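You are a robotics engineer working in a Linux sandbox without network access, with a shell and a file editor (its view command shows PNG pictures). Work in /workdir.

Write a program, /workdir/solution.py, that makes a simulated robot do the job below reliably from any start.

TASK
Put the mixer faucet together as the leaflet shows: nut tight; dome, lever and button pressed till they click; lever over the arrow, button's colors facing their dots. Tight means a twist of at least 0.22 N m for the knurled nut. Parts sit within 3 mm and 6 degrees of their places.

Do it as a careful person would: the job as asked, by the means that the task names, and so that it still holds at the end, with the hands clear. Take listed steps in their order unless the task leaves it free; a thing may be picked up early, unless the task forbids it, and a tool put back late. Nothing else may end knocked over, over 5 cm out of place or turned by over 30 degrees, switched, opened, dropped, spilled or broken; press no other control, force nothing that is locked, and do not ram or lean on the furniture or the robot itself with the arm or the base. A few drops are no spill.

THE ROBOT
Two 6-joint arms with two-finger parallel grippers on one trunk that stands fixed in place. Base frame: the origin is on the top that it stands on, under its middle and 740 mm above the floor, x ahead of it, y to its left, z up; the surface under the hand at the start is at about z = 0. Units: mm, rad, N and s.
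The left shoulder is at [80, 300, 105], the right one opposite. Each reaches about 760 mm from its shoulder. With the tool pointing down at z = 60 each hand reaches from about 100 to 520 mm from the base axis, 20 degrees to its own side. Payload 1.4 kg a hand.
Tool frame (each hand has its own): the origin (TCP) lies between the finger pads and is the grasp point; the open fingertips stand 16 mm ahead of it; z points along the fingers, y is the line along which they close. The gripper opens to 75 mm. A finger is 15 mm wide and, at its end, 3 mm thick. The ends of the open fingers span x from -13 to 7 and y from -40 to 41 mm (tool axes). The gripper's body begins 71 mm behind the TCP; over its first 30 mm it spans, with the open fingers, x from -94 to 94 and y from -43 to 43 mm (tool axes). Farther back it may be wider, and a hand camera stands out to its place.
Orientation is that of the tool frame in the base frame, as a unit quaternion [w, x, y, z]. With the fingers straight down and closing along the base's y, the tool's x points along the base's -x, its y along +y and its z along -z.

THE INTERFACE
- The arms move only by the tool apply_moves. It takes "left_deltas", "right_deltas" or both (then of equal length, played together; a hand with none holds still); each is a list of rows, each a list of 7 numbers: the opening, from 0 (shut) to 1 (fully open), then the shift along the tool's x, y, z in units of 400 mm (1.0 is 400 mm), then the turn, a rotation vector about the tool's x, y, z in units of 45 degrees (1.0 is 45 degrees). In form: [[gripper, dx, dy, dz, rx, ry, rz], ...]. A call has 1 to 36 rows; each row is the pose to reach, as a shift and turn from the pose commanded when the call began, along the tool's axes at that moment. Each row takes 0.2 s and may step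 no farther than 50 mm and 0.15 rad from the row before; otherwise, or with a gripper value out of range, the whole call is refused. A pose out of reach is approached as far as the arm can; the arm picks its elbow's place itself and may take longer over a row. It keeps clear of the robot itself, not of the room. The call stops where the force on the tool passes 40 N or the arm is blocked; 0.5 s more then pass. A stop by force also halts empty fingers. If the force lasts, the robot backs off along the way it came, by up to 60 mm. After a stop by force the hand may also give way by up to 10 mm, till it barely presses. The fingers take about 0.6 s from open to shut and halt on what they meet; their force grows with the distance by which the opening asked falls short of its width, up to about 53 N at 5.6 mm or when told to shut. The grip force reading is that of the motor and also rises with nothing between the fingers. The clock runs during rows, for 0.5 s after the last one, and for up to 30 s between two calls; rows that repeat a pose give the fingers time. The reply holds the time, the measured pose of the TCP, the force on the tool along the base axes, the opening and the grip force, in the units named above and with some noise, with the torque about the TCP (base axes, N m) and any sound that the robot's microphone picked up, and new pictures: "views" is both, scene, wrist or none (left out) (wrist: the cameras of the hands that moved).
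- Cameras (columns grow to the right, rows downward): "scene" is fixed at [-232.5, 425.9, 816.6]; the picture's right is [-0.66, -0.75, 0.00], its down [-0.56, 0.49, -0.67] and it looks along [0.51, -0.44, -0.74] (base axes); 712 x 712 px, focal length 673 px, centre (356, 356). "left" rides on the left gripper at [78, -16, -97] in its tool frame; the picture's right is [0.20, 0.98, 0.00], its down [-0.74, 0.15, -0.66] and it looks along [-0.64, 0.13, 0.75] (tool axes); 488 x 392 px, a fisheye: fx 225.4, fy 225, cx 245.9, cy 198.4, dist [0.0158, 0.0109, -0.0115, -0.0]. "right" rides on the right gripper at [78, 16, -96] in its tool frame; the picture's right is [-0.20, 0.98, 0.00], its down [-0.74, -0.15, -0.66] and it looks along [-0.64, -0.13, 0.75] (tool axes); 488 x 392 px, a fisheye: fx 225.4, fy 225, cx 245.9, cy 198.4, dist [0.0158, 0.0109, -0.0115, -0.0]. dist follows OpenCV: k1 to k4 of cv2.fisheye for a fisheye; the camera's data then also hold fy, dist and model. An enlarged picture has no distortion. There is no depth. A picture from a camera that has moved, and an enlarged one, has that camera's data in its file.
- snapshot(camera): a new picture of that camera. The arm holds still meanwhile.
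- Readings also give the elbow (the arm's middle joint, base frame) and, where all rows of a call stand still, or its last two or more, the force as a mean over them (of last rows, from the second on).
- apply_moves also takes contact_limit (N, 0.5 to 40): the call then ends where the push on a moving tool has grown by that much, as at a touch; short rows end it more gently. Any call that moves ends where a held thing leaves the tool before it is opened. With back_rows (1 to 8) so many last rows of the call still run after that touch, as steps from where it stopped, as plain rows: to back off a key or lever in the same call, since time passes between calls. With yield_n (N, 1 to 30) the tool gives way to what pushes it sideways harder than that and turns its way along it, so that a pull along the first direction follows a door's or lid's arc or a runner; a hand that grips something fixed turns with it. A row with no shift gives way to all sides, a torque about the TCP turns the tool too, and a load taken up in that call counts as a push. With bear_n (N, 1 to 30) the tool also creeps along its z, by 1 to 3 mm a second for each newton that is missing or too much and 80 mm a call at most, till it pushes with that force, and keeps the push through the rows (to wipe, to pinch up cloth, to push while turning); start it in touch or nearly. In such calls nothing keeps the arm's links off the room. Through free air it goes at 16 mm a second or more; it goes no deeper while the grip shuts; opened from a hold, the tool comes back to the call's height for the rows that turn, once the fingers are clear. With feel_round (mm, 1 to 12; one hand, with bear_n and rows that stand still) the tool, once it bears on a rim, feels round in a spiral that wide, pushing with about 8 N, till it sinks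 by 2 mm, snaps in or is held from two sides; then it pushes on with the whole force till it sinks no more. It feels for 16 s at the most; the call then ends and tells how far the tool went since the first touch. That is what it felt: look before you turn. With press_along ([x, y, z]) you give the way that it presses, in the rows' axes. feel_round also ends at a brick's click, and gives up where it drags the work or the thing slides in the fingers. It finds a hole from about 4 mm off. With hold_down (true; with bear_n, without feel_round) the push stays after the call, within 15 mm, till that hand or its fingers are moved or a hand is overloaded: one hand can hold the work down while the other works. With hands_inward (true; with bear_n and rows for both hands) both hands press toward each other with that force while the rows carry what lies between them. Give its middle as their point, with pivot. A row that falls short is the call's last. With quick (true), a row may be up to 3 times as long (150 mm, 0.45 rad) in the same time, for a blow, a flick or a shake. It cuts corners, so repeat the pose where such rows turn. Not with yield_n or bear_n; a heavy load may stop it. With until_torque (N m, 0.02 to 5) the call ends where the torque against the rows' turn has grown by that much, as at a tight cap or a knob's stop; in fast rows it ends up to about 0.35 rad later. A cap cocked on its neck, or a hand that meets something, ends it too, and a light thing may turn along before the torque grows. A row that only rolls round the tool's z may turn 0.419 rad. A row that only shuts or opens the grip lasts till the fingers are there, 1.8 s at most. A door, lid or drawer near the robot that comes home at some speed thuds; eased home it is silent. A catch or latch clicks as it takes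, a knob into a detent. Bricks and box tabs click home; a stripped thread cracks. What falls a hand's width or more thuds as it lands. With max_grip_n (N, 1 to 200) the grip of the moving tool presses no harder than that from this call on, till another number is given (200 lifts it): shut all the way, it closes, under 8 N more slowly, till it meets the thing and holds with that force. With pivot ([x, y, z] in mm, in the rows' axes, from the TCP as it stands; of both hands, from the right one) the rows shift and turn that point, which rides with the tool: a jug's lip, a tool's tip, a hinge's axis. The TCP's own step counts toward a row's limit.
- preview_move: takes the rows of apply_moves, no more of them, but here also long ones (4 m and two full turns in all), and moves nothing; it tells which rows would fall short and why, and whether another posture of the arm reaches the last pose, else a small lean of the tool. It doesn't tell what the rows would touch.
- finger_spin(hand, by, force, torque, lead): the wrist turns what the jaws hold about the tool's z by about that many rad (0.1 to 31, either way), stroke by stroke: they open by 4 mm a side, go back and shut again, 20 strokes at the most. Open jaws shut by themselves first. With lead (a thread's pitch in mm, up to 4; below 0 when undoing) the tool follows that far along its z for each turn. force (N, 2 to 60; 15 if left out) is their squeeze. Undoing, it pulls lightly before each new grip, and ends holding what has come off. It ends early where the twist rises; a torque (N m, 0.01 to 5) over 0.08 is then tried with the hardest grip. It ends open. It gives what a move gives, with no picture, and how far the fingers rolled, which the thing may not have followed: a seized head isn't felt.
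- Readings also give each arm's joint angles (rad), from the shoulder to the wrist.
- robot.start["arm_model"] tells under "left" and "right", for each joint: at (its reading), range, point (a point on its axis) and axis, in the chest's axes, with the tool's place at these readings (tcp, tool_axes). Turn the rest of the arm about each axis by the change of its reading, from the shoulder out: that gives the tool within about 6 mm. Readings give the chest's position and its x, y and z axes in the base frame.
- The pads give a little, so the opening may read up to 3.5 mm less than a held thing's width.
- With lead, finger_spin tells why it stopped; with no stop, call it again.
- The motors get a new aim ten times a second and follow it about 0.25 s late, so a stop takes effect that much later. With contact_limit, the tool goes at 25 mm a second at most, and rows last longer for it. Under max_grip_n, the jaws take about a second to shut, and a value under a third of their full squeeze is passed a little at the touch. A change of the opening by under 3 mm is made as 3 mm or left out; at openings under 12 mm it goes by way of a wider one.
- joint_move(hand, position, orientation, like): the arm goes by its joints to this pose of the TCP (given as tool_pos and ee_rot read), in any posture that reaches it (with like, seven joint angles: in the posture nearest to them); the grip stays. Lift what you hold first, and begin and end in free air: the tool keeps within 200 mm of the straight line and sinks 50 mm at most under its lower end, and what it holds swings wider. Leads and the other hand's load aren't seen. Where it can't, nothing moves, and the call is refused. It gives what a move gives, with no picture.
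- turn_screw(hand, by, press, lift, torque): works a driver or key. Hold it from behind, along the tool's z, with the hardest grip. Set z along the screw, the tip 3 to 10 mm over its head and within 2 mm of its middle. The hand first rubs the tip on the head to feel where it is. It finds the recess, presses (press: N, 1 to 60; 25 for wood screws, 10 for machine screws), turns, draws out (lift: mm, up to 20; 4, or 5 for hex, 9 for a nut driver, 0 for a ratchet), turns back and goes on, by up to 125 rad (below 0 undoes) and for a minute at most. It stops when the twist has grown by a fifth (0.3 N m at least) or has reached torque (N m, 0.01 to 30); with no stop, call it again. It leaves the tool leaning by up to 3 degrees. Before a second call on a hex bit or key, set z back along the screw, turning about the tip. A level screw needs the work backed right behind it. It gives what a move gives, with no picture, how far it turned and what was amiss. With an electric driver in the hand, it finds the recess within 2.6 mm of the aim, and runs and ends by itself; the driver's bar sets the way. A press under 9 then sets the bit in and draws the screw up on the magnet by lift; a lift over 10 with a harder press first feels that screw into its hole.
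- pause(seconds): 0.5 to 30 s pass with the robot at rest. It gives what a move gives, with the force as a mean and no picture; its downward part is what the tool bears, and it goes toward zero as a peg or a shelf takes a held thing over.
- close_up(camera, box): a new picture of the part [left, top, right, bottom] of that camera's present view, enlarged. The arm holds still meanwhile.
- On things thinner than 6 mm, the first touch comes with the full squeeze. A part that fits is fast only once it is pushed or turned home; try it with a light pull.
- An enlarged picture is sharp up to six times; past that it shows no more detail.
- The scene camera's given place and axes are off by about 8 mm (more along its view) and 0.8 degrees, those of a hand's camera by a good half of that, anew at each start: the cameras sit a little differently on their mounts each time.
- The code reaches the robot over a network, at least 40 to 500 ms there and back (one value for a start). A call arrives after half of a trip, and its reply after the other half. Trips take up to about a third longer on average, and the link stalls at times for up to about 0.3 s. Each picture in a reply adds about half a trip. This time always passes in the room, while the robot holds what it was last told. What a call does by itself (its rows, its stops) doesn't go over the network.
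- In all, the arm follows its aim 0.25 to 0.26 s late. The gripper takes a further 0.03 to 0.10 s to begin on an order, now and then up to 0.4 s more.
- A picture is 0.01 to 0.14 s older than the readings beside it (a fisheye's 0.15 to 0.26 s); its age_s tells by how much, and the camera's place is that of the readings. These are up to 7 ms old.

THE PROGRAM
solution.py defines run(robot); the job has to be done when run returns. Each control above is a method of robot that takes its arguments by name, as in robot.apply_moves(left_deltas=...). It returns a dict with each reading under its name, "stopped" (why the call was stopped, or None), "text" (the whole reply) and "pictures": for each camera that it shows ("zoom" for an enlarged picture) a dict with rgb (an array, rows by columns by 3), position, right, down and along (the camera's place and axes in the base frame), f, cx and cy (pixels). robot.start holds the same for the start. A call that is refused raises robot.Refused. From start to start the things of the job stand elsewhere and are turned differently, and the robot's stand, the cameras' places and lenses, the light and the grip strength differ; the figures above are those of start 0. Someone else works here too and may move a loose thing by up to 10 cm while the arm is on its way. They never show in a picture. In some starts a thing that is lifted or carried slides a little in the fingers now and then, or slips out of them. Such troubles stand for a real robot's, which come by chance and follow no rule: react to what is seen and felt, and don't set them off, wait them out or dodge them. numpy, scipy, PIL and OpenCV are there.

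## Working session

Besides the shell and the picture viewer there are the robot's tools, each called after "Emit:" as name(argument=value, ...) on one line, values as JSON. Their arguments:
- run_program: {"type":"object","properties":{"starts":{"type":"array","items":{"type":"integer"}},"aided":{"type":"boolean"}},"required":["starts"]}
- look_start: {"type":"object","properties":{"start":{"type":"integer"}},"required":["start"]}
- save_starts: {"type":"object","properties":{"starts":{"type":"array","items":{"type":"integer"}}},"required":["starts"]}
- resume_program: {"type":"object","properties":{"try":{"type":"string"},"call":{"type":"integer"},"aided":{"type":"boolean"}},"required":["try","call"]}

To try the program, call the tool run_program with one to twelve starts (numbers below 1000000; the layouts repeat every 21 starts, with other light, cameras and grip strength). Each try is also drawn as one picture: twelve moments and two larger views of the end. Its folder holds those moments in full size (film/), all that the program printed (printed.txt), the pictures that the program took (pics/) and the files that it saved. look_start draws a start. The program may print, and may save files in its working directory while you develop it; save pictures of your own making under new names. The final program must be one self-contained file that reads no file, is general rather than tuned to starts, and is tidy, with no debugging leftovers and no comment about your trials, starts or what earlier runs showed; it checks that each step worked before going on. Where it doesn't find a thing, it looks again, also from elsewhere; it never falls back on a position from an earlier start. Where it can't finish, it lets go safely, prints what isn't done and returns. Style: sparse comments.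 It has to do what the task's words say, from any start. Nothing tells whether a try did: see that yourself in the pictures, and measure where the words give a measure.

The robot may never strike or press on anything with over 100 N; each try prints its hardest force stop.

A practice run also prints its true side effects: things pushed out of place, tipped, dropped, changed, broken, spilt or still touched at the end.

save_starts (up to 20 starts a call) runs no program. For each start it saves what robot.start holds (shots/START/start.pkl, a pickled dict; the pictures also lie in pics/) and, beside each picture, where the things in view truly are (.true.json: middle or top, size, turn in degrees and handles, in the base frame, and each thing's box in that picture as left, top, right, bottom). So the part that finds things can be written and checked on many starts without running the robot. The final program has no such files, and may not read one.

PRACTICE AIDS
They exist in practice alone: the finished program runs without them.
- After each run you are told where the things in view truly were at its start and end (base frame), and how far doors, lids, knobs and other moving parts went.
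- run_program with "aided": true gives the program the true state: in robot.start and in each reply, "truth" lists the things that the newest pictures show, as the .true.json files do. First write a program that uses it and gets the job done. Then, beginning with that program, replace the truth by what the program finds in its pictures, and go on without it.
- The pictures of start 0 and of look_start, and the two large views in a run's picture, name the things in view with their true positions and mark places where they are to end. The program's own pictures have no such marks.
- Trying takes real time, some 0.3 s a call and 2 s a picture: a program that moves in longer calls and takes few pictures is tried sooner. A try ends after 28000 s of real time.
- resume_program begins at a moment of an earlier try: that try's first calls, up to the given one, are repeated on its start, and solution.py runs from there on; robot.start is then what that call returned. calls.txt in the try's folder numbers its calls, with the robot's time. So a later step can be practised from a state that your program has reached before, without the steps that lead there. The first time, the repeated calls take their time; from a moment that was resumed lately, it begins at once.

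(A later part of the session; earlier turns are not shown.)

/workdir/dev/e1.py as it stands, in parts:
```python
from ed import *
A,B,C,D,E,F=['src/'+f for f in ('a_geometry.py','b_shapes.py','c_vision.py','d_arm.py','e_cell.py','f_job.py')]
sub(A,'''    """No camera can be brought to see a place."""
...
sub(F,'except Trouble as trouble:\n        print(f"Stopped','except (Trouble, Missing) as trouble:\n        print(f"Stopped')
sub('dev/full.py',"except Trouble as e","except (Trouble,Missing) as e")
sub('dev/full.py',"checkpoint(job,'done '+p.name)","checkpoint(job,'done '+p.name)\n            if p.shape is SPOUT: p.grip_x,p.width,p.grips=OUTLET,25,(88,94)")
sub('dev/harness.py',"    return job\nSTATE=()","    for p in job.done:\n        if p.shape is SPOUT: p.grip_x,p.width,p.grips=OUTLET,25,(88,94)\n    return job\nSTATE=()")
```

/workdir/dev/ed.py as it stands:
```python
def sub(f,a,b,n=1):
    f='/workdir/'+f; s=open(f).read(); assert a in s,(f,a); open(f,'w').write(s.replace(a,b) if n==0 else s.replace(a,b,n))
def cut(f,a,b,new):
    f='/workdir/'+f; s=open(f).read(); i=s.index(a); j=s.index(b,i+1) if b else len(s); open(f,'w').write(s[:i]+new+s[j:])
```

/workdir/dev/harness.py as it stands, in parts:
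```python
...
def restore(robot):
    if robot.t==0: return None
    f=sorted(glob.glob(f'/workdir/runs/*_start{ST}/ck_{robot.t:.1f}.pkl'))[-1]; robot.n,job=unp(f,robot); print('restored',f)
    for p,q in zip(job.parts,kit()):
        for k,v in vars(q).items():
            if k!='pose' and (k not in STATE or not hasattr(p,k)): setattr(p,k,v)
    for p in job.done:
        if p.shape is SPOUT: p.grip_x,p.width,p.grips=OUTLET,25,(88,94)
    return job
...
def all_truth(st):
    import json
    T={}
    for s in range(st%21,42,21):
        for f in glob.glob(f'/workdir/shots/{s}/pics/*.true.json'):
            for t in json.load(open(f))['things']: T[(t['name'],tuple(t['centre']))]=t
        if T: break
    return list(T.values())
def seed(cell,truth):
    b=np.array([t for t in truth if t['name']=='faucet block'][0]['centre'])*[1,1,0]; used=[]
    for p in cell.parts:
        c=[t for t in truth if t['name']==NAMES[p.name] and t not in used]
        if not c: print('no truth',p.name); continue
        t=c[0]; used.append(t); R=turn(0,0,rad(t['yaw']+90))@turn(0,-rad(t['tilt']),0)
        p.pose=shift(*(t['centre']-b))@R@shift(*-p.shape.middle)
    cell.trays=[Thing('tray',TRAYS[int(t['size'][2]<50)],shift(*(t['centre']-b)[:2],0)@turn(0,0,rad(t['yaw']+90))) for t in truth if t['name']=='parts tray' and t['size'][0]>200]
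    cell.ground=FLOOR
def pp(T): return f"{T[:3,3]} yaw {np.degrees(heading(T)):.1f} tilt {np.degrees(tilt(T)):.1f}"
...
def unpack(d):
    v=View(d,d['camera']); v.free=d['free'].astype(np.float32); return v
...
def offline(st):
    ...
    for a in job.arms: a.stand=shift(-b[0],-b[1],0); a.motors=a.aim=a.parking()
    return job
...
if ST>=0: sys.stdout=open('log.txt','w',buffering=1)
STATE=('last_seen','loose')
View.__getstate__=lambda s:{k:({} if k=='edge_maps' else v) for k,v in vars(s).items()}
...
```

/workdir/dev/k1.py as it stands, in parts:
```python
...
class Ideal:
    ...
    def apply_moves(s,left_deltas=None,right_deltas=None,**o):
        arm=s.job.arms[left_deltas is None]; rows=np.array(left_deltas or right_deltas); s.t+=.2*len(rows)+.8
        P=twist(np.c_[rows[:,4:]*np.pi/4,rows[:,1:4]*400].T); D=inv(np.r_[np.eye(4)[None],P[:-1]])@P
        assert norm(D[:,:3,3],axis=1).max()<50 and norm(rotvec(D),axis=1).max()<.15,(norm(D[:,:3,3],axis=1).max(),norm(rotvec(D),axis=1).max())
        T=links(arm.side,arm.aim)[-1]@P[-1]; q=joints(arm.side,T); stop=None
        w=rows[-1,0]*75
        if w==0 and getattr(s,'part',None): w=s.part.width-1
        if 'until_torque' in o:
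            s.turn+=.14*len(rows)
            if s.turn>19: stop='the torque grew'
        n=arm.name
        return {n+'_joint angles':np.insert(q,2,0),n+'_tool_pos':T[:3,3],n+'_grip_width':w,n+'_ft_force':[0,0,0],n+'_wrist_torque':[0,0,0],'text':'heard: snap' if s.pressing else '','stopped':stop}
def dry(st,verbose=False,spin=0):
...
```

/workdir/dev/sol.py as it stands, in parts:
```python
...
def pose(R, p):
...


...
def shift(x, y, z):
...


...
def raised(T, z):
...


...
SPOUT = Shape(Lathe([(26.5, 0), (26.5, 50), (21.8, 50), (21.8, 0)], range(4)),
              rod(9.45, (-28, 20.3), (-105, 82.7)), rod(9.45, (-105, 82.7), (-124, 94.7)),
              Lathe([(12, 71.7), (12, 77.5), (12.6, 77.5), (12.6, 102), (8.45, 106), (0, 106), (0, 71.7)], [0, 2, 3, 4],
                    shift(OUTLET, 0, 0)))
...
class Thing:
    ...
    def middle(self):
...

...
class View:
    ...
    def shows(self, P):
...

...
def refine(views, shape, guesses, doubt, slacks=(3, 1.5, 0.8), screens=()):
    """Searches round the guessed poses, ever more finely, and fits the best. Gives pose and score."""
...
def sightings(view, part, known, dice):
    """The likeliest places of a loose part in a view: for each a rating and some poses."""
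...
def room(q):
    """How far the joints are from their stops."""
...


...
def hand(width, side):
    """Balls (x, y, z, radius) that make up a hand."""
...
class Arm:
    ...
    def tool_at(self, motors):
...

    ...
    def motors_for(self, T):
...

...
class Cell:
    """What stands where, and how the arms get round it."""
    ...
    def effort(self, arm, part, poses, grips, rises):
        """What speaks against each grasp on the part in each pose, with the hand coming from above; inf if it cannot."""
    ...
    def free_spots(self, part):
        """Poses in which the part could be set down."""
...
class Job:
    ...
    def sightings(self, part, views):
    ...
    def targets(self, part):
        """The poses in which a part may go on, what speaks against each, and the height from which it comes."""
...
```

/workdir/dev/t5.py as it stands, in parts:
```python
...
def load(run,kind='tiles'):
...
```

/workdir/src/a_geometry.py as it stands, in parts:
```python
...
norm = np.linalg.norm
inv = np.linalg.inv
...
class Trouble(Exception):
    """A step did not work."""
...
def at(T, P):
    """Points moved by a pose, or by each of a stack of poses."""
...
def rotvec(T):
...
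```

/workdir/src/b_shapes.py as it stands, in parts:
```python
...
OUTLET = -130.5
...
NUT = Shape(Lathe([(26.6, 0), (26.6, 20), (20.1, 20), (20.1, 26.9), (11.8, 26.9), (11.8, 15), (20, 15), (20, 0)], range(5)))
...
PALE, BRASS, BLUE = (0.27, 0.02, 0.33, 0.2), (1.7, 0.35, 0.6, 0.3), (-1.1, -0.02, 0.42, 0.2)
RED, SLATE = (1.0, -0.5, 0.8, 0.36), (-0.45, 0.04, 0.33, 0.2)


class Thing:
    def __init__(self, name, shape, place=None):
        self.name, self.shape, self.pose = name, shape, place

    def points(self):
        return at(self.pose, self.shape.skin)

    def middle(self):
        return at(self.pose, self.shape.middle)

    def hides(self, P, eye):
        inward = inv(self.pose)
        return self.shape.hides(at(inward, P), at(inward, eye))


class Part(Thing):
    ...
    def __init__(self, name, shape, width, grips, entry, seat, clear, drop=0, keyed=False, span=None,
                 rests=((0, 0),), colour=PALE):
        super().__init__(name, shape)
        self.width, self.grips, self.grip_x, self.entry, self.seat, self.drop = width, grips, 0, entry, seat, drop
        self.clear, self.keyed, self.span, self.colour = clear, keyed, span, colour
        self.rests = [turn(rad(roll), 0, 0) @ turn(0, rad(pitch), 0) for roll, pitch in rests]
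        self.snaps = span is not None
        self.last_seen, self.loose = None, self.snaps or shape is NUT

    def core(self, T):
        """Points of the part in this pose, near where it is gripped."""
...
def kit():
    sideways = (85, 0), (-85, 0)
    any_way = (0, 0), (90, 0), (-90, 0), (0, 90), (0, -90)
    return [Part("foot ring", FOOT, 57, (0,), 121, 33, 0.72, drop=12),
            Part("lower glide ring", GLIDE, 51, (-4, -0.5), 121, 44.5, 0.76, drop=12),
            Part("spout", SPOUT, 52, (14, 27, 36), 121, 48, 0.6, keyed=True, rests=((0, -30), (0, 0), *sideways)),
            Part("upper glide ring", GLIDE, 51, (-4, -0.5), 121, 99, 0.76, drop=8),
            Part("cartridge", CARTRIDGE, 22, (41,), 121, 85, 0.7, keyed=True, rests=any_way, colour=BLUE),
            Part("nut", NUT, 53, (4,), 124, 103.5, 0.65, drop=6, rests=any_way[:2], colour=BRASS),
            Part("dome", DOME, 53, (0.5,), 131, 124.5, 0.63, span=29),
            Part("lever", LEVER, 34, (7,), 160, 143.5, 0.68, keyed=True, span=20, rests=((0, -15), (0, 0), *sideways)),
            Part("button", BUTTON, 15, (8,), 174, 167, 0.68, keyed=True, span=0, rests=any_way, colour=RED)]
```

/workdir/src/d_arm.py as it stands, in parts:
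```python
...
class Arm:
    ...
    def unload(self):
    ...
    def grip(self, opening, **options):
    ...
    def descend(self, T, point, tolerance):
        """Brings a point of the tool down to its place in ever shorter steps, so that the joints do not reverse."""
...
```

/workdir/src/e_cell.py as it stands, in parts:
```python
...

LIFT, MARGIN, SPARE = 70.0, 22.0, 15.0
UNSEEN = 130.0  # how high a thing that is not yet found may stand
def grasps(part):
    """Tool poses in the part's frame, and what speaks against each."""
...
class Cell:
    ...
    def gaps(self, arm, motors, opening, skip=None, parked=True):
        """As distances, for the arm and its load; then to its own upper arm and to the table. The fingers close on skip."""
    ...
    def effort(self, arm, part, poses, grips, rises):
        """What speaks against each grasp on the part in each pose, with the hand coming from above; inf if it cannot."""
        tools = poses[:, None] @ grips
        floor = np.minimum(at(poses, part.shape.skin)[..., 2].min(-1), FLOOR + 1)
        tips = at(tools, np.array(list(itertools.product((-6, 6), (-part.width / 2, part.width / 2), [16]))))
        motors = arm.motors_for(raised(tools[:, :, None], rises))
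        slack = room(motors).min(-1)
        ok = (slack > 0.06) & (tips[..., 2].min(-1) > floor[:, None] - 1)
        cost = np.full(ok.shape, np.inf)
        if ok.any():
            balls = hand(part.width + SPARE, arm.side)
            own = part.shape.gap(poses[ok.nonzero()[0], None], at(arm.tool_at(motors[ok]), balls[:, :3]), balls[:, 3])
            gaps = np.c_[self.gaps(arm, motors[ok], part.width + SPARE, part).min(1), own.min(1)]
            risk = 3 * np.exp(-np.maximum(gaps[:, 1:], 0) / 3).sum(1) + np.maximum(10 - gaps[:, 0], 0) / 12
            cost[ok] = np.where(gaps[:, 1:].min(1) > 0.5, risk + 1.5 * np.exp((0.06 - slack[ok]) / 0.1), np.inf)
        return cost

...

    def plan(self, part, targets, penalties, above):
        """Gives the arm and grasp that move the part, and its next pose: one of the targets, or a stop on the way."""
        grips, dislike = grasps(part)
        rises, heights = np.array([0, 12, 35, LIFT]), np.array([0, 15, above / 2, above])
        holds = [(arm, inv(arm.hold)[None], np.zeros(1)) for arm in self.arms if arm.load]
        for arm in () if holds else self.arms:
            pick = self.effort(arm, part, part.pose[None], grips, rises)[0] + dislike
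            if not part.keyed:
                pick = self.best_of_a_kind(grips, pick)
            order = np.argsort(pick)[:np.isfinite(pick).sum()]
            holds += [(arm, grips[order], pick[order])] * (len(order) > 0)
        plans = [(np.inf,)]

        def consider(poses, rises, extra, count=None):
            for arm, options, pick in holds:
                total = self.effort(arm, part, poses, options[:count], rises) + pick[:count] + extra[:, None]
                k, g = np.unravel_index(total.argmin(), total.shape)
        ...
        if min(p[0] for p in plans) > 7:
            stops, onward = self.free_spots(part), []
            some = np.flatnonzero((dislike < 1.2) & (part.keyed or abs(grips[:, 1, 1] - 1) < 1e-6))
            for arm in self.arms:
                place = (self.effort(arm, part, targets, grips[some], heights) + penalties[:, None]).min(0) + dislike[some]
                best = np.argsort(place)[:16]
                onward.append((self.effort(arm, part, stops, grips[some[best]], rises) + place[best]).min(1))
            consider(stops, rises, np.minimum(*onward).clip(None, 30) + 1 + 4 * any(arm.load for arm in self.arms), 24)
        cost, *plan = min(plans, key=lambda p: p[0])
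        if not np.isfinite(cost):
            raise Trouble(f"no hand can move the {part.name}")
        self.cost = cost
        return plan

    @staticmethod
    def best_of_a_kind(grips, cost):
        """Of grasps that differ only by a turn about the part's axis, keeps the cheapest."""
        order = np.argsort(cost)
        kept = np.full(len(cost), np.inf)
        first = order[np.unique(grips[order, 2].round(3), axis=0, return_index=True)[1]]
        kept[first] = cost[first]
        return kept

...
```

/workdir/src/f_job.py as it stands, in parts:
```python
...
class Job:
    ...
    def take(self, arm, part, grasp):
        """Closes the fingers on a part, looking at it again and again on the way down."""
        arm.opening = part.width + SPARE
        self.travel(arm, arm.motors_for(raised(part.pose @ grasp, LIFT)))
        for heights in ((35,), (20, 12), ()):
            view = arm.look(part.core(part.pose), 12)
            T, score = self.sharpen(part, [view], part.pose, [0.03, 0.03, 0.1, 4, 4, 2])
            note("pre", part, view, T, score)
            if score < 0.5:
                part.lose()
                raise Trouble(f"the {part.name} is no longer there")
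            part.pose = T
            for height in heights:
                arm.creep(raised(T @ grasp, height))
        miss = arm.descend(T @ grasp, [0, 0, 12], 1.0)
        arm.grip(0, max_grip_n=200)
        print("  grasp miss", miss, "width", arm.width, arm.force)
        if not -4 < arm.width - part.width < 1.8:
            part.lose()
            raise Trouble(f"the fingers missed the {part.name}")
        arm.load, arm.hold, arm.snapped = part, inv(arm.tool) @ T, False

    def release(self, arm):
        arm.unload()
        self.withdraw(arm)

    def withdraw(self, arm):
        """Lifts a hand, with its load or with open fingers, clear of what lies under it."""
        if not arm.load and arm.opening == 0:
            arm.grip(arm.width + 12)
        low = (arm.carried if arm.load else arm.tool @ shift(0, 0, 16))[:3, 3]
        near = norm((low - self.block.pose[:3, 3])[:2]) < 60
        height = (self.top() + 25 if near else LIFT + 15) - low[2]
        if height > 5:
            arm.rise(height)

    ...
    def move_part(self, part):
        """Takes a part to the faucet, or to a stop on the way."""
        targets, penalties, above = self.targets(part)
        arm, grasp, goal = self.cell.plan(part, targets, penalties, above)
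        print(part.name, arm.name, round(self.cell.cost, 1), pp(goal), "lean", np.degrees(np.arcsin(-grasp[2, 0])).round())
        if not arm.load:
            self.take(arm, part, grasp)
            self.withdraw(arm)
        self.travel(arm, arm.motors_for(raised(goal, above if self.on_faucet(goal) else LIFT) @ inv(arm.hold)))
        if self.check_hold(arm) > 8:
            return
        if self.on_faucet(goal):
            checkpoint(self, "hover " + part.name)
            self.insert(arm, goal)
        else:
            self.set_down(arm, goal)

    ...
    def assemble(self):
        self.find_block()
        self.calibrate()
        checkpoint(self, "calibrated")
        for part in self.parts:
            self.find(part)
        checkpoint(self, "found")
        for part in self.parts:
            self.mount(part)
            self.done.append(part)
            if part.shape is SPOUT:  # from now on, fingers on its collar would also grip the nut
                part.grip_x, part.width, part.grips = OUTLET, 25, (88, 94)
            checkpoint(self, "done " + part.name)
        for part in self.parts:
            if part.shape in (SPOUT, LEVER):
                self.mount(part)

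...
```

```bash
cd /workdir/dev; cat > e2.py <<'E'
from ed import *
A,B,C,D,E,F=['src/'+f for f in ('a_geometry.py','b_shapes.py','c_vision.py','d_arm.py','e_cell.py','f_job.py')]
sub(B,'''        self.last_seen, self.loose = None, self.snaps or shape is NUT
''','''        self.last_seen, self.loose = None, self.snaps or shape is NUT
        self.opening, self.failed_grasps = width + SPARES[0], []
''')
sub(B,'''class Thing:''','''SPARES = (15, 7)  # how much wider than a part the fingers open: as a rule, and in tight places


class Thing:''')
sub(B,'''(-0.45, 0.04, 0.33, 0.2)


''','''(-0.45, 0.04, 0.33, 0.2)

''')
sub(B,'NUT, 53, (4,)','NUT, 53, (4, 10)')
sub(B,'DOME, 53, (0.5,)','DOME, 53, (2, 6.5)')
sub(E,'LIFT, MARGIN, SPARE = 70.0, 22.0, 15.0','LIFT, MARGIN = 70.0, 22.0')
sub(E,'part.width + SPARE','part.opening',0)
sub(E,'risk = 3 * np.exp(-np.maximum(gaps[:, 1:], 0) / 3).sum(1)','risk = 6 * np.exp(-np.maximum(gaps[:, 1:], 0) / 2.2).sum(1)')
cut(E,'    def plan(self','        grips, dislike = grasps(part)','''    def plan(self, part, *wishes):
        """Gives the arm and grasp that move the part, and its next pose: one of the targets, or a stop on the way."""
        plans = []
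        for rank, spare in enumerate(SPARES):
            part.opening = part.width + spare
            cost, *plan = self.cheapest(part, *wishes)
            plans.append((cost + 2.5 * rank, part.opening, plan))
            if cost < 6:
                break
        self.cost, part.opening, plan = min(plans, key=lambda p: p[0])
        if not np.isfinite(self.cost):
            raise Trouble(f"no hand can move the {part.name}")
        return plan

    def cheapest(self, part, targets, penalties, above):
''')
sub(E,'''            if not part.keyed:
                pick = self.best''','''            pick += sum(5 * np.exp(-(norm(rotvec(inv(T) @ part.pose @ grips), axis=1) / 0.3) ** 2) for T in part.failed_grasps)
            if not part.keyed:
                pick = self.best''')
cut(E,'        cost, *plan = min(plans, key=lambda p: p[0])\n        if not np.isfinite(cost)','    @staticmethod','''        return min(plans, key=lambda p: p[0])

''')
sub(F,'arm.opening = part.width + SPARE','arm.opening = part.opening')
sub(F,'''        miss = arm.descend(T @ grasp, [0, 0, 12], 1.0)
''','''        part.failed_grasps.append(T @ grasp)
        miss = arm.descend(T @ grasp, [0, 0, 12], 1.0)
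''')
sub(F,'''        arm.load, arm.hold, arm.snapped = part''','''        part.failed_grasps.pop()
        arm.load, arm.hold, arm.snapped = part''')
sub(F,'''        arm.unload()
        self.withdraw(arm)
''','''        part = arm.unload()
        arm.grip(part.opening - 2)
        self.withdraw(arm)
''')
sub(F,'arm.grip(arm.width + 12)','arm.grip(arm.width + 8)')
sub(F,'part.grip_x, part.width, part.grips = OUTLET, 25, (88, 94)','part.grip_x, part.width, part.opening, part.grips = OUTLET, 25, 40, (88, 94)')
for f in ('dev/full.py','dev/harness.py'): sub(f,'p.grip_x,p.width,p.grips=OUTLET,25,(88,94)','p.grip_x,p.width,p.opening,p.grips=OUTLET,25,40,(88,94)')
sub('dev/harness.py',"STATE=('last_seen','loose')","STATE=('last_seen','loose','opening','failed_grasps')")
sub(F,'round(self.cell.cost, 1), pp(goal)','round(self.cell.cost, 1), "spare", part.opening - part.width, "h", at(grasp, [0, 0, 16])[2].round(), pp(goal)')
E
python3 e2.py; python3 build.py; (OMP_NUM_THREADS=1 python3 k1.py 0 1 2 3 4 5 6 7 8 9 > k1a.txt &  OMP_NUM_THREADS=1 python3 k1.py 14 10 11 12 13 15 16 17 18 19 > k1b.txt; wait); cat k1a.txt k1b.txt | sed 's/np.float64//;s/array//' | awk '/^start/||/spare 7/||/no |OK|Trace|Error|Trouble/||/ [5-9]\.[0-9] spare| [1-9][0-9]\.[0-9] spare/||/None/' | uniq -c | cut -c1-130
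```

```text
      1 start 0 sim 742 cpu 19
      1    OK
      1 start 1 sim 698 cpu 24
      1    cartridge right 6.6 spare 15 h 43.0 [ 0.  0. 85.] yaw 0.0 tilt 0.0 lean -20.0
      1    button right 7.1 spare 15 h 10.0 [  0.   0. 167.] yaw 0.0 tilt 0.0 lean 22.0
      1    OK
      1 start 2 sim 148 cpu 7
      1    upper glide ring left 10.6 spare 15 h 1.0 [-35. 135.   0.] yaw 60.0 tilt 0.0 lean -13.0
      1    Traceback (most recent call last):
      1    ValueError: cannot convert float NaN to integer
      1 start 3 sim 727 cpu 23
      1    button right 7.3 spare 15 h 11.0 [ -20. -210.    4.] yaw 60.0 tilt 0.0 lean 29.0
      1    OK
      1 start 4 sim 681 cpu 23
      1    button right 6.3 spare 15 h 10.0 [ -20. -210.    4.] yaw 0.0 tilt 0.0 lean 15.0
      1    OK
      1 no truth foot ring
      1 start 5 sim 645 cpu 18
      1    button right 5.2 spare 15 h 10.0 [  0.   0. 167.] yaw 0.0 tilt 0.0 lean 22.0
      1    OK
      1 start 6 sim 120 cpu 89
      1    spout left 11.6 spare 15 h 42.0 [ 0.  0. 48.] yaw 90.0 tilt 0.0 lean 78.0
     14    spout: the left arm finds no way
      1    Traceback (most recent call last):
      1    sol.Trouble: the spout is not in its place
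      1 start 7 sim 687 cpu 15
      1    cartridge right 5.9 spare 15 h 42.0 [ 0.  0. 85.] yaw 0.0 tilt 0.0 lean -13.0
      1    button right 5.5 spare 15 h 10.0 [  0.   0. 167.] yaw 0.0 tilt 0.0 lean 22.0
      1    OK
      1 start 8 sim 703 cpu 24
      1    dome right 6.1 spare 15 h 9.0 [  0.    0.  124.5] yaw -150.0 tilt 0.0 lean 29.0
      1    button right 6.8 spare 15 h 10.0 [ -20. -240.    4.] yaw -100.0 tilt 0.0 lean 22.0
      1    OK
      1 start 9 sim 642 cpu 16
      1    OK
      1 start 14 sim 831 cpu 25
      1    button right 5.5 spare 15 h 12.0 [  0.   0. 167.] yaw 0.0 tilt 0.0 lean 36.0
      1    OK
      1 start 10 sim 718 cpu 17
      1    button right 5.2 spare 15 h 10.0 [  0.   0. 167.] yaw 0.0 tilt 0.0 lean 22.0
      1    OK
      1 start 11 sim 106 cpu 4
      1    Traceback (most recent call last):
      1    ValueError: cannot convert float NaN to integer
      1 start 12 sim 642 cpu 13
      1    button right 5.5 spare 15 h 12.0 [  0.   0. 167.] yaw 0.0 tilt 0.0 lean 36.0
      1    OK
      1 start 13 sim 666 cpu 18
      1    button right 6.4 spare 15 h 11.0 [ -35. -315.    4.] yaw -20.0 tilt 0.0 lean 29.0
      1    OK
      1 start 15 sim 717 cpu 22
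      1    button right 6.1 spare 15 h 10.0 [ -35. -135.    0.] yaw 40.0 tilt 0.0 lean 22.0
      1    OK
      1 start 16 sim 671 cpu 17
      1    lever right 5.2 spare 15 h 9.0 [-110.    120.      4.39] yaw -80.0 tilt 15.0 lean 15.0
      1    OK
      1 start 17 sim 661 cpu 14
      1    lever right 5.1 spare 15 h 11.0 [  0.    0.  143.5] yaw 0.0 tilt 0.0 lean 36.0
      1    button right 5.1 spare 15 h 10.0 [  0.   0. 167.] yaw 0.0 tilt 0.0 lean 22.0
      1    OK
      1 start 18 sim 679 cpu 20
      1    button right 7.1 spare 15 h 10.0 [-140. -420.    0.] yaw -20.0 tilt 0.0 lean 22.0
      1    OK
      1 start 19 sim 681 cpu 17
      1    button right 5.0 spare 15 h 10.0 [  0.   0. 167.] yaw 0.0 tilt 0.0 lean 22.0
      1    OK
```

```bash
cd /workdir/dev; grep -h -B4 -A14 Traceback k1a.txt k1b.txt | grep -v "finds no way" | cut -c1-150; grep -A16 "start 14" k1b.txt | cut -c1-130
```

```text
   foot ring right 1.9 spare 15 h 4.0 [ 0.  0. 45.] yaw -45.0 tilt 0.0 lean 43.0
   lower glide ring left 1.9 spare 15 h -1.0 [ 0.   0.  56.5] yaw -75.0 tilt 0.0 lean 29.0
   spout right 3.7 spare 15 h 39.0 [ 0.  0. 48.] yaw 0.0 tilt 0.0 lean 29.0
   upper glide ring left 10.6 spare 15 h 1.0 [-35. 135.   0.] yaw 60.0 tilt 0.0 lean -13.0
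   Traceback (most recent call last):
     File "/workdir/dev/k1.py", line 46, in dry
     File "/workdir/dev/sol.py", line 1606, in assemble
     File "/workdir/dev/sol.py", line 1592, in mount
     File "/workdir/dev/k1.py", line 35, in advance
     File "/workdir/dev/sol.py", line 1569, in advance
     File "/workdir/dev/sol.py", line 1421, in move_part
     File "/workdir/dev/sol.py", line 1363, in take
     File "/workdir/dev/sol.py", line 1171, in travel
     File "/workdir/dev/sol.py", line 1175, in move
     File "/workdir/dev/sol.py", line 1131, in route
     File "/workdir/dev/sol.py", line 1123, in clear
   ValueError: cannot convert float NaN to integer
   
start 3 sim 727 cpu 23
--
   spout left 3.1 spare 15 h 42.0 [ 0.  0. 48.] yaw 90.0 tilt 0.0 lean 78.0
   spout left 3.1 spare 15 h 42.0 [ 0.  0. 48.] yaw 90.0 tilt 0.0 lean 78.0
   Traceback (most recent call last):
     File "/workdir/dev/k1.py", line 46, in dry
     File "/workdir/dev/sol.py", line 1606, in assemble
     File "/workdir/dev/sol.py", line 1596, in mount
   sol.Trouble: the spout is not in its place
   
start 7 sim 687 cpu 15
   foot ring right 1.7 spare 15 h 4.0 [ 0.  0. 45.] yaw 150.0 tilt 0.0 lean 43.0
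   lower glide ring left 1.8 spare 15 h -1.0 [ 0.   0.  56.5] yaw -75.0 tilt 0.0 lean 29.0
   spout left 3.3 spare 15 h 30.0 [ 0.  0. 48.] yaw 0.0 tilt 0.0 lean 29.0
   upper glide ring left 2.2 spare 15 h -1.0 [  0.   0. 107.] yaw -60.0 tilt 0.0 lean 29.0
   cartridge right 5.9 spare 15 h 42.0 [ 0.  0. 85.] yaw 0.0 tilt 0.0 lean -13.0
   nut right 1.1 spare 15 h 6.0 [  0.    0.  109.5] yaw 45.0 tilt 0.0 lean 22.0
   dome right 1.6 spare 15 h 9.0 [  0.    0.  124.5] yaw 75.0 tilt 0.0 lean 22.0
   choose dome ('right', np.float64(20.0), array([ 5., -3., 23.]))
--
start 11 sim 106 cpu 4
   foot ring right 1.9 spare 15 h 4.0 [ 0.  0. 45.] yaw 75.0 tilt 0.0 lean 43.0
   lower glide ring left 1.9 spare 15 h -1.0 [ 0.   0.  56.5] yaw -75.0 tilt 0.0 lean 29.0
   spout left 2.1 spare 15 h 18.0 [ 0.  0. 48.] yaw 0.0 tilt 0.0 lean 36.0
   Traceback (most recent call last):
     File "/workdir/dev/k1.py", line 46, in dry
     File "/workdir/dev/sol.py", line 1606, in assemble
     File "/workdir/dev/sol.py", line 1592, in mount
     File "/workdir/dev/k1.py", line 35, in advance
     File "/workdir/dev/sol.py", line 1569, in advance
     File "/workdir/dev/sol.py", line 1421, in move_part
     File "/workdir/dev/sol.py", line 1363, in take
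     File "/workdir/dev/sol.py", line 1171, in travel
     File "/workdir/dev/sol.py", line 1175, in move
     File "/workdir/dev/sol.py", line 1131, in route
     File "/workdir/dev/sol.py", line 1123, in clear
   ValueError: cannot convert float NaN to integer
   
start 12 sim 642 cpu 13
start 14 sim 831 cpu 25
   foot ring left 4.6 spare 15 h 0.0 [-125.    0.    0.] yaw -20.0 tilt 0.0 lean 1.0
   foot ring right 1.7 spare 15 h 4.0 [ 0.  0. 45.] yaw -30.0 tilt 0.0 lean 43.0
   lower glide ring left 1.6 spare 15 h -2.0 [ 0.   0.  56.5] yaw -45.0 tilt 0.0 lean 22.0
   spout left 3.7 spare 15 h 17.0 [ 0.  0. 48.] yaw 90.0 tilt 0.0 lean 29.0
   choose spout ('left', np.float64(15.0), array([ 1., -1., 16.]))
   upper glide ring left 2.1 spare 15 h -2.0 [  0.   0. 107.] yaw -45.0 tilt 0.0 lean 22.0
   cartridge right 4.9 spare 15 h 43.0 [ -95. -120.    0.] yaw -40.0 tilt 0.0 lean 22.0
   cartridge left 2.3 spare 15 h 44.0 [ 0.  0. 85.] yaw 0.0 tilt 0.0 lean 29.0
   nut right 1.2 spare 15 h 7.0 [  0.    0.  109.5] yaw 45.0 tilt 0.0 lean 29.0
   dome right 2.8 spare 15 h 9.0 [  0.    0.  124.5] yaw -120.0 tilt 0.0 lean 29.0
   choose dome ('left', np.float64(27.0), array([ 1.,  5., 24.]))
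   lever right 2.4 spare 15 h 9.0 [-170.   -210.      4.39] yaw -100.0 tilt 15.0 lean 22.0
   lever left 0.8 spare 15 h 10.0 [  0.    0.  143.5] yaw 0.0 tilt 0.0 lean 29.0
   choose lever ('left', np.float64(27.0), array([ 4., -3., 36.]))
   button right 5.5 spare 15 h 12.0 [  0.   0. 167.] yaw 0.0 tilt 0.0 lean 36.0
   choose button ('left', np.float64(27.0), array([ 4., -3., 18.]))
```

```bash
cd /workdir/dev; sed -i 's/q=joints(arm.side,T); stop=None/q=joints(arm.side,T); q=q if np.isfinite(q).all() else arm.aim; stop=None/' k1.py; cat > p8.py <<'E'
import k1
from harness import *
orig=Cell.route
def route(s,arm,goal):
    try: return orig(s,arm,goal)
    except Trouble:
        np.set_printoptions(precision=2,suppress=True,linewidth=190)
        ends=np.array([arm.motors,goal]); print(ends,s.gaps(arm,ends,arm.opening,parked=False).round(),[pp(T) for T in arm.tool_at(ends)@arm.hold],arm.hold,sep='\n',file=sys.stderr)
        print(s.gaps(arm,np.linspace(*ends,12),arm.opening,parked=False).round(),file=sys.stderr)
        print(arm.base,pp(arm.load.pose),file=sys.stderr)
        os._exit(0)
Cell.route=route
k1.dry(6)
E
python3 p8.py
```

```text
[[-0.14  0.39  1.47  1.16  1.24  0.39]
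 [ 0.69  0.28  1.72  0.1   0.4  -0.52]]
[[ 30.  30.  30.  30.  30.  30.  30.  30.   1.  30.  30.  30.  30.  30.  30.  30.  30.  30. 901.  30. -35.]
 [ 30.  30.  30.  30.  30.  30.  30.  21.  30.  30.  30.  30.  30.  30.  30.  30.  30.  30. 412.  30. 100.]]
['[ 73.69 368.06  84.99] yaw -147.0 tilt 80.0', '[ -0.05   0.02 140.99] yaw 90.0 tilt 0.0']
[[ 0.2  -0.07 -0.98 42.08]
 [-0.34 -0.94 -0.    0.02]
 [-0.92  0.33 -0.21 19.31]
 [ 0.    0.    0.    1.  ]]
[[ 30.  30.  30.  30.  30.  30.  30.  30.   1.  30.  30.  30.  30.  30.  30.  30.  30.  30. 901.  30. -35.]
 [  4.  30.  30.  30.  30.  30.  30.  30.  25.  30.  30.  30.  30.  30.  30.  30.  30.  30. 869.  30. -28.]
 [-37.  30.  30.  30.  30.  30.  30.  30.  30.  30.  30.  30.  30.  30.  30.  30.  30.  30. 837.  30. -17.]
 [-74.  30.  30.  30.  30.  30.  30.  30.  30.  30.  30.  30.  30.  30.  30.  30.  30.  30. 799.  30.  -1.]
 [-74.  30.  30.  30.  30.  30.  30.  30.  30.  30.  30.  30.  30.  30.  30.  30.  30.  30. 739.  30.  18.]
 [-75.  30.  30.  30.  30.  30.  30.  30.  30.  30.  30.  30.  30.  30.  30.  30.  30.  30. 677.  30.  42.]
 [-75.  30.  30.  30.  30.  30.  30.  30.  30.  30.  30.  30.  30.  30.  30.  30.  30.  30. 618.  30.  68.]
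 [-42.  30.  30.  30.  30.  30.  30.  30.  30.  30.  30.  30.  30.  30.  30.  30.  30.  30. 562.  30.  92.]
 [  5.  30.  30.  30.  30.  30.  30.  30.  30.  30.  30.  30.  30.  30.  30.  30.  30.  30. 511.  30. 103.]
 [ 30.  30.  30.  30.  30.  30.  30.  30.  30.  30.  30.  30.  30.  30.  30.  30.  30.  30. 468.  30. 101.]
 [ 30.  30.  30.  30.  30.  30.  30.   6.  30.  30.  30.  30.  30.  30.  30.  30.  30.  30. 435.  30.  99.]
 [ 30.  30.  30.  30.  30.  30.  30.  21.  30.  30.  30.  30.  30.  30.  30.  30.  30.  30. 412.  30. 100.]]
[-255.  413.    0.] [ 73.74 368.06  75.19] yaw -147.0 tilt 80.0
```

Emit:
look_start(start=6)

```text
time_s: 0.0
left_tool_pos: [397.8, 295.6, 106.9]
left_ee_rot: [-0.002, -0.001, 1.0, -0.004]
left_ft_force: [-0.4, 0.3, -0.2]
left_wrist_torque: [0.0, -0.01, -0.06]
left_grip_width: 75.0
left_grip_force: 0.0
left_joint angles: [0.009, 0.431, 0.0, 1.37, 1.342, 1.562, 0.01]
left_elbow: [190.1, 299.1, 345.1]
right_tool_pos: [160.5, -540.7, 124.5]
right_ee_rot: [-0.004, 0.0, 1.0, -0.005]
right_ft_force: [0.3, -0.3, 0.3]
right_wrist_torque: [-0.03, 0.01, -0.01]
right_grip_width: 75.0
right_grip_force: 0.0
right_joint angles: [-1.023, 0.03, 0.0, 1.798, 1.311, 1.581, -1.023]
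right_elbow: [75.0, -323.9, 369.0]
chest position: [0.1, -0.2, 105.0]
chest axes: [[1.0, 0.0, 0.0], [0.0, 1.0, 0.0], [0.0, 0.0, 1.0]]
pictures: runs/031_start6/pics/000_scene.png, runs/031_start6/pics/000_right.png, runs/031_start6/pics/000_left.png
```

View /workdir/runs/031_start6/pics/000_left.png

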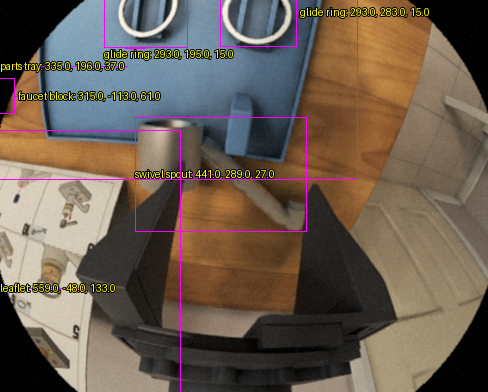

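```bash
cd /workdir/dev; python3 -c "
from harness import *
for t in all_truth(6):
    if 'spout' in t['name']: print(t)
"; grep -n "spout" ../runs/029_start6/log.txt | head -20 | cut -c1-140
```

```text
{'name': 'swivel spout', 'centre': [441.0, 289.0, 27.0], 'size': [51.0, 170.0, 106.0], 'yaw': 123.0, 'tilt': 80, 'foot_top_z': [-29.0, 83.0], 'box': [135, 117, 306, 231]}
16:spout dist 192.0 elev 49.0 zoom 1.21 232.7
```

```bash
cd /workdir/dev; cat > p9.py <<'E'
from harness import *
job=offline(6); c=job.cell; p=c.parts[2]; mid=p.middle(); p.pose=None
V=[unpack(d[0]) for d in pickle.load(open('/workdir/runs/029_start6/tiles.pkl','rb'))]
for poses in job.sightings(p,V)[:3]:
    vs=[v for v in V if v.shows(at(poses[0],p.shape.skin)).mean()>.9]
    T,s=refine(vs,p.shape,poses,[.08,.08,.1,3,3,3]); print(len(vs),pp(T),s,at(T,p.shape.middle),mid,'\n',T)
E
python3 p9.py
```

```text
2 [ 71.85 342.78  33.73] yaw -90.2 tilt 80.8 0.6811758595536894 [124.36 401.09  26.75] [126. 402.  27.] 
 [[ -0.     0.16   0.99  71.85]
 [ -0.96  -0.26   0.04 342.78]
 [  0.26  -0.95   0.16  33.73]
 [  0.     0.     0.     1.  ]]
1 [ 68.59 344.38  39.15] yaw 83.8 tilt 85.1 0.5285626522286513 [114.92 281.78  27.28] [126. 402.  27.] 
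 [[  0.1   -0.12   0.99  68.59]
 [  0.95  -0.27  -0.13 344.38]
 [  0.28   0.96   0.08  39.15]
 [  0.     0.     0.     1.  ]]
2 [106.57 347.15   3.14] yaw -97.6 tilt 5.1 0.3211552112125715 [112.36 400.39  60.91] [126. 402.  27.] 
 [[ -0.13   0.99  -0.04 106.57]
 [ -0.99  -0.13  -0.08 347.15]
 [ -0.09   0.02   1.     3.14]
 [  0.     0.     0.     1.  ]]
```

```bash
cd /workdir/dev; python3 - <<'E'
from ed import *
sub('dev/harness.py','''        p.pose=shift(*(t['centre']-b))@R@shift(*-p.shape.middle)
''','''        if p.shape is SPOUT and t['tilt']==80: R=pose(Rotation.from_matrix([[0,.16,.99],[-.96,-.26,.04],[.26,-.95,.16]]).as_matrix(),0)
        p.pose=shift(*(t['centre']-b))@R@shift(*-p.shape.middle)
''')
E
OMP_NUM_THREADS=1 timeout 500 python3 k1.py 6 2 11 | sed 's/np.float64//;s/array//' | uniq -c | cut -c1-130
```

```text
      1 start 6 sim 103 cpu 74
      1    foot ring right 1.7 spare 15 h 4.0 [ 0.  0. 45.] yaw 0.0 tilt 0.0 lean 43.0
      1    lower glide ring left 1.8 spare 15 h -1.0 [ 0.   0.  56.5] yaw -75.0 tilt 0.0 lean 29.0
     14    spout: no hand can move the spout
      1    Traceback (most recent call last):
      1      File "/workdir/dev/k1.py", line 46, in dry
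      1      File "/workdir/dev/sol.py", line 1606, in assemble
      1      File "/workdir/dev/sol.py", line 1596, in mount
      1    sol.Trouble: the spout is not in its place
      1    
      1 start 2 sim 687 cpu 14
      1    foot ring right 1.9 spare 15 h 4.0 [ 0.  0. 45.] yaw -45.0 tilt 0.0 lean 43.0
      1    lower glide ring left 1.9 spare 15 h -1.0 [ 0.   0.  56.5] yaw -75.0 tilt 0.0 lean 29.0
      1    spout right 3.7 spare 15 h 39.0 [ 0.  0. 48.] yaw 0.0 tilt 0.0 lean 29.0
      1    upper glide ring left 10.6 spare 15 h 1.0 [-35. 135.   0.] yaw 60.0 tilt 0.0 lean -13.0
      1    upper glide ring right 2.4 spare 15 h 1.0 [  0.   0. 107.] yaw 30.0 tilt 0.0 lean 15.0
      1    cartridge right 2.5 spare 15 h 44.0 [ 0.  0. 85.] yaw 0.0 tilt 0.0 lean 29.0
      1    nut right 1.1 spare 15 h 6.0 [  0.    0.  109.5] yaw 45.0 tilt 0.0 lean 22.0
      1    dome right 1.6 spare 15 h 9.0 [  0.    0.  124.5] yaw 75.0 tilt 0.0 lean 22.0
      1    choose dome ('right', (20.0), ([ 4., -4., 23.]))
      1    lever right 1.2 spare 15 h 10.0 [  0.    0.  143.5] yaw 0.0 tilt 0.0 lean 29.0
      1    choose lever ('right', (27.0), ([ 5.,  3., 36.]))
      1    button right 4.9 spare 15 h 10.0 [  0.   0. 167.] yaw 0.0 tilt 0.0 lean 22.0
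      1    choose button ('right', (27.0), ([ 5.,  3., 18.]))
      1    choose spout ('right', (36.0), ([-127.,    1.,   92.]))
      1    choose lever ('right', (29.0), ([ 3.,  1., 10.]))
      1    OK
      1 start 11 sim 689 cpu 13
      1    foot ring right 1.9 spare 15 h 4.0 [ 0.  0. 45.] yaw 75.0 tilt 0.0 lean 43.0
      1    lower glide ring left 1.9 spare 15 h -1.0 [ 0.   0.  56.5] yaw -75.0 tilt 0.0 lean 29.0
      1    spout left 2.1 spare 15 h 18.0 [ 0.  0. 48.] yaw 0.0 tilt 0.0 lean 36.0
      1    upper glide ring right 2.2 spare 15 h -1.0 [  0.   0. 107.] yaw 15.0 tilt 0.0 lean 29.0
      1    cartridge right 3.3 spare 15 h 44.0 [ 0.  0. 85.] yaw 0.0 tilt 0.0 lean 29.0
      1    nut right 1.1 spare 15 h 6.0 [  0.    0.  109.5] yaw 45.0 tilt 0.0 lean 22.0
      1    dome right 1.6 spare 15 h 9.0 [  0.    0.  124.5] yaw 75.0 tilt 0.0 lean 22.0
      1    choose dome ('right', (20.0), ([ 4., -4., 23.]))
      1    lever right 2.5 spare 15 h 9.0 [-140.   -360.      4.39] yaw 0.0 tilt 15.0 lean 15.0
      1    lever right 0.8 spare 15 h 10.0 [  0.    0.  143.5] yaw 0.0 tilt 0.0 lean 29.0
      1    choose lever ('right', (27.0), ([ 5.,  3., 36.]))
      1    button right 5.8 spare 15 h 10.0 [  0.   0. 167.] yaw 0.0 tilt 0.0 lean 22.0
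      1    choose button ('right', (27.0), ([ 5.,  3., 18.]))
      1    choose spout ('right', (36.0), ([-127.,    1.,   92.]))
      1    choose lever ('right', (29.0), ([ 3.,  1., 10.]))
      1    OK
```

```bash
cd /workdir/dev; cat > p10.py <<'E'
from harness import *
job=offline(6); c=job.cell; job.block=c.block
for p in c.parts[:2]: p.pose=shift(0,0,p.seat); job.done.append(p)
p=c.parts[2]; p.grips=(14,27,36,43)
g,d=grasps(p); R=np.array([0,12,35,70]); tg,pen,above=job.targets(p)
stops=c.free_spots(p)
for arm in job.arms:
    e=c.effort(arm,p,p.pose[None],g,R)[0]; idx=np.argsort(e)[:np.isfinite(e).sum()]; print(arm.name,len(idx))
    if not len(idx): continue
    t=c.effort(arm,p,tg,g[idx],np.array([0,15,above/2,above])).min(0); s=c.effort(arm,p,stops,g[idx],R).min(0)
    for i,a,b in list(zip(idx,t,s))[:40]: print(round(e[i],1),'lean',np.degrees(np.arcsin(-g[i,2,0])).round(),'az',np.degrees(np.arctan2(-g[i,0,1],g[i,1,1])).round(),'h',at(g[i],[6,0,16])[2].round(),'world z',(p.pose@g[i])[:3,2],'target',round(a,1),'stop',round(b,1))
E
python3 p10.py
```

```text
left 0
right 0
```

```bash
cd /workdir/dev; cat >> p10.py <<'E'
arm=job.arms[0]; tools=p.pose@g; q=arm.motors_for(raised(tools[:,None],R)); sl=room(q).min(-1)
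idx=np.flatnonzero((sl>0.0)&(tools[:,2,2]<-.6))
balls=hand(p.opening,1)
for i in idx:
    gp=c.gaps(arm,q[i],p.opening,p).min(0); own=p.shape.gap(p.pose,at(arm.tool_at(q[i]),balls[:,:3]),balls[:,3])
    print('lean',np.degrees(np.arcsin(-g[i,2,0])).round(),'az',np.degrees(np.arctan2(-g[i,0,1],g[i,1,1])).round(),'h',at(g[i],[6,0,16])[2].round(),tools[i,:3,2],round(sl[i],2),gp[[0,8,-1]].round(1),own.round(1))
E
python3 p10.py | awk 'NR%3==0' | head -70
```

```text
lean 78.0 az 80.0 h 36.0 [-0.05 -0.42 -0.91] 0.04 [-23.1  11.6  27.8] [-2.6  1.4  5.  30. ]
lean 78.0 az 90.0 h 43.0 [-0.05 -0.26 -0.96] 0.0 [-33.7  20.4  34.4] [ 2.8  4.6 11.2 30. ]
```

Emit:
run_program(starts=[0,1,2,3,4,5,14,19], aided=true)

```text
start 0: the simulator could not run this start; take another

start 1: the simulator could not run this start; take another

start 2: the simulator could not run this start; take another

start 3: the program did not end by itself; ended at 220 s after 73 calls; force stops 0; side effects: none; picture: runs/032_start3/film.png
truly, at the start (base frame, mm): foot ring middle [247.0, 360.0, 6.0], turned -166.0 degrees; glide ring middle [261.0, 237.0, 15.0], turned -94.0 degrees; glide ring middle [254.0, 149.0, 15.0], turned -94.0 degrees; swivel spout middle [374.0, 232.0, 31.0], turned 155.0 degrees; valve cartridge middle [321.0, -295.0, 42.0], turned 83.0 degrees; knurled nut middle [339.0, -394.0, 18.0], turned -177.0 degrees; dome cover middle [373.0, -489.0, 13.0], turned -123.0 degrees; faucet lever middle [278.0, -451.0, 19.0], turned 0.0 degrees; hot and cold button middle [226.0, -447.0, 7.0], turned 46.0 degrees; parts tray middle [296.0, 146.0, 37.0], turned -94.0 degrees; parts tray middle [320.0, -398.0, 11.0], turned -90.0 degrees; leaflet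 middle [560.0, -61.0, 133.0], turned -89.0 degrees; faucet block middle [315.0, -113.0, 61.0], turned -90.0 degrees
truly, at the end (base frame, mm): foot ring middle [247.0, 360.0, 6.0], turned -166.0 degrees; glide ring middle [261.0, 237.0, 15.0], turned -94.0 degrees; glide ring middle [254.0, 149.0, 15.0], turned -94.0 degrees; swivel spout middle [374.0, 232.0, 31.0], turned 155.0 degrees; valve cartridge middle [321.0, -295.0, 42.0], turned 83.0 degrees; knurled nut middle [339.0, -394.0, 18.0], turned -177.0 degrees; dome cover middle [373.0, -489.0, 13.0], turned -123.0 degrees; faucet lever middle [278.0, -451.0, 19.0], turned 0.0 degrees; hot and cold button middle [226.0, -447.0, 7.0], turned 46.0 degrees; parts tray middle [296.0, 146.0, 37.0], turned -94.0 degrees; parts tray middle [320.0, -398.0, 11.0], turned -90.0 degrees; faucet block middle [315.0, -113.0, 61.0], turned -90.0 degrees

start 4: the program ran to its end; ended at 1335 s after 640 calls; force stops 0; side effects: none; picture: runs/032_start4/film.png
truly, at the start (base frame, mm): foot ring middle [177.0, 396.0, 6.0], turned 97.0 degrees; glide ring middle [294.0, 435.0, 15.0], turned -92.0 degrees; glide ring middle [292.0, 347.0, 15.0], turned -92.0 degrees; swivel spout middle [376.0, 360.0, 57.0], turned 178.0 degrees; valve cartridge middle [333.0, -116.0, 42.0], turned -146.0 degrees; knurled nut middle [363.0, -198.0, 18.0], turned -87.0 degrees; dome cover middle [368.0, -286.0, 13.0], turned -87.0 degrees; faucet lever middle [235.0, -137.0, 12.0], turned -125.0 degrees; hot and cold button middle [111.0, -180.0, 7.0], turned 58.0 degrees; parts tray middle [334.0, 346.0, 37.0], turned -92.0 degrees; parts tray middle [321.0, -201.0, 11.0], turned -87.0 degrees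; leaflet middle [542.0, 150.0, 133.0], turned -90.0 degrees; faucet block middle [315.0, 87.0, 61.0], turned -90.0 degrees
truly, at the end (base frame, mm): foot ring middle [315.0, 87.0, 38.0], turned 83.0 degrees; glide ring middle [315.0, 87.0, 46.0], turned -148.0 degrees; glide ring middle [314.0, 87.0, 101.0], turned -100.0 degrees; swivel spout middle [255.0, 84.0, 100.0], turned -87.0 degrees; knurled nut middle [315.0, 87.0, 118.0], turned -56.0 degrees; dome cover middle [315.0, 87.0, 134.0], turned 13.0 degrees; faucet lever middle [277.0, 88.0, 159.0], turned -90.0 degrees; hot and cold button middle [315.0, 88.0, 175.0], turned -91.0 degrees; parts tray middle [334.0, 346.0, 37.0], turned -92.0 degrees; parts tray middle [321.0, -201.0, 11.0], turned -87.0 degrees; faucet block middle [315.0, 87.0, 61.0], turned -90.0 degrees; leaflet middle [542.0, 150.0, 133.0], turned -90.0 degrees

start 5: the simulator could not run this start; take another

start 14: the simulator could not run this start; take another

start 19: the program ran to its end; ended at 1191 s after 467 calls; force stops 0; side effects: none; picture: runs/032_start19/film.png
truly, at the start (base frame, mm): foot ring middle [147.0, 71.0, 6.0], turned 91.0 degrees; glide ring middle [281.0, 270.0, 15.0], turned -88.0 degrees; glide ring middle [284.0, 182.0, 15.0], turned -88.0 degrees; swivel spout middle [367.0, 200.0, 57.0], turned -178.0 degrees; valve cartridge middle [336.0, -295.0, 42.0], turned -77.0 degrees; knurled nut middle [378.0, -375.0, 18.0], turned -94.0 degrees; dome cover middle [371.0, -463.0, 13.0], turned -94.0 degrees; faucet lever middle [290.0, -452.0, 19.0], turned 24.0 degrees; hot and cold button middle [227.0, -345.0, 7.0], turned 120.0 degrees; parts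 tray middle [336.0, -372.0, 11.0], turned -94.0 degrees; parts tray middle [326.0, 183.0, 37.0], turned -88.0 degrees; faucet block middle [315.0, -113.0, 61.0], turned -90.0 degrees; leaflet middle [536.0, 9.0, 133.0], turned -88.0 degrees
truly, at the end (base frame, mm): glide ring middle [315.0, -113.0, 101.0], turned -143.0 degrees; glide ring middle [315.0, -113.0, 46.0], turned -150.0 degrees; swivel spout middle [255.0, -113.0, 100.0], turned -90.0 degrees; valve cartridge middle [313.0, -113.0, 123.0], turned -91.0 degrees; knurled nut middle [315.0, -113.0, 118.0], turned -67.0 degrees; dome cover middle [315.0, -113.0, 134.0], turned -10.0 degrees; faucet lever middle [281.0, -385.0, 17.0], turned -95.0 degrees; hot and cold button middle [227.0, -345.0, 7.0], turned 120.0 degrees; parts tray middle [336.0, -372.0, 11.0], turned -94.0 degrees; parts tray middle [326.0, 183.0, 37.0], turned -88.0 degrees; faucet block middle [315.0, -113.0, 61.0], turned -90.0 degrees
```

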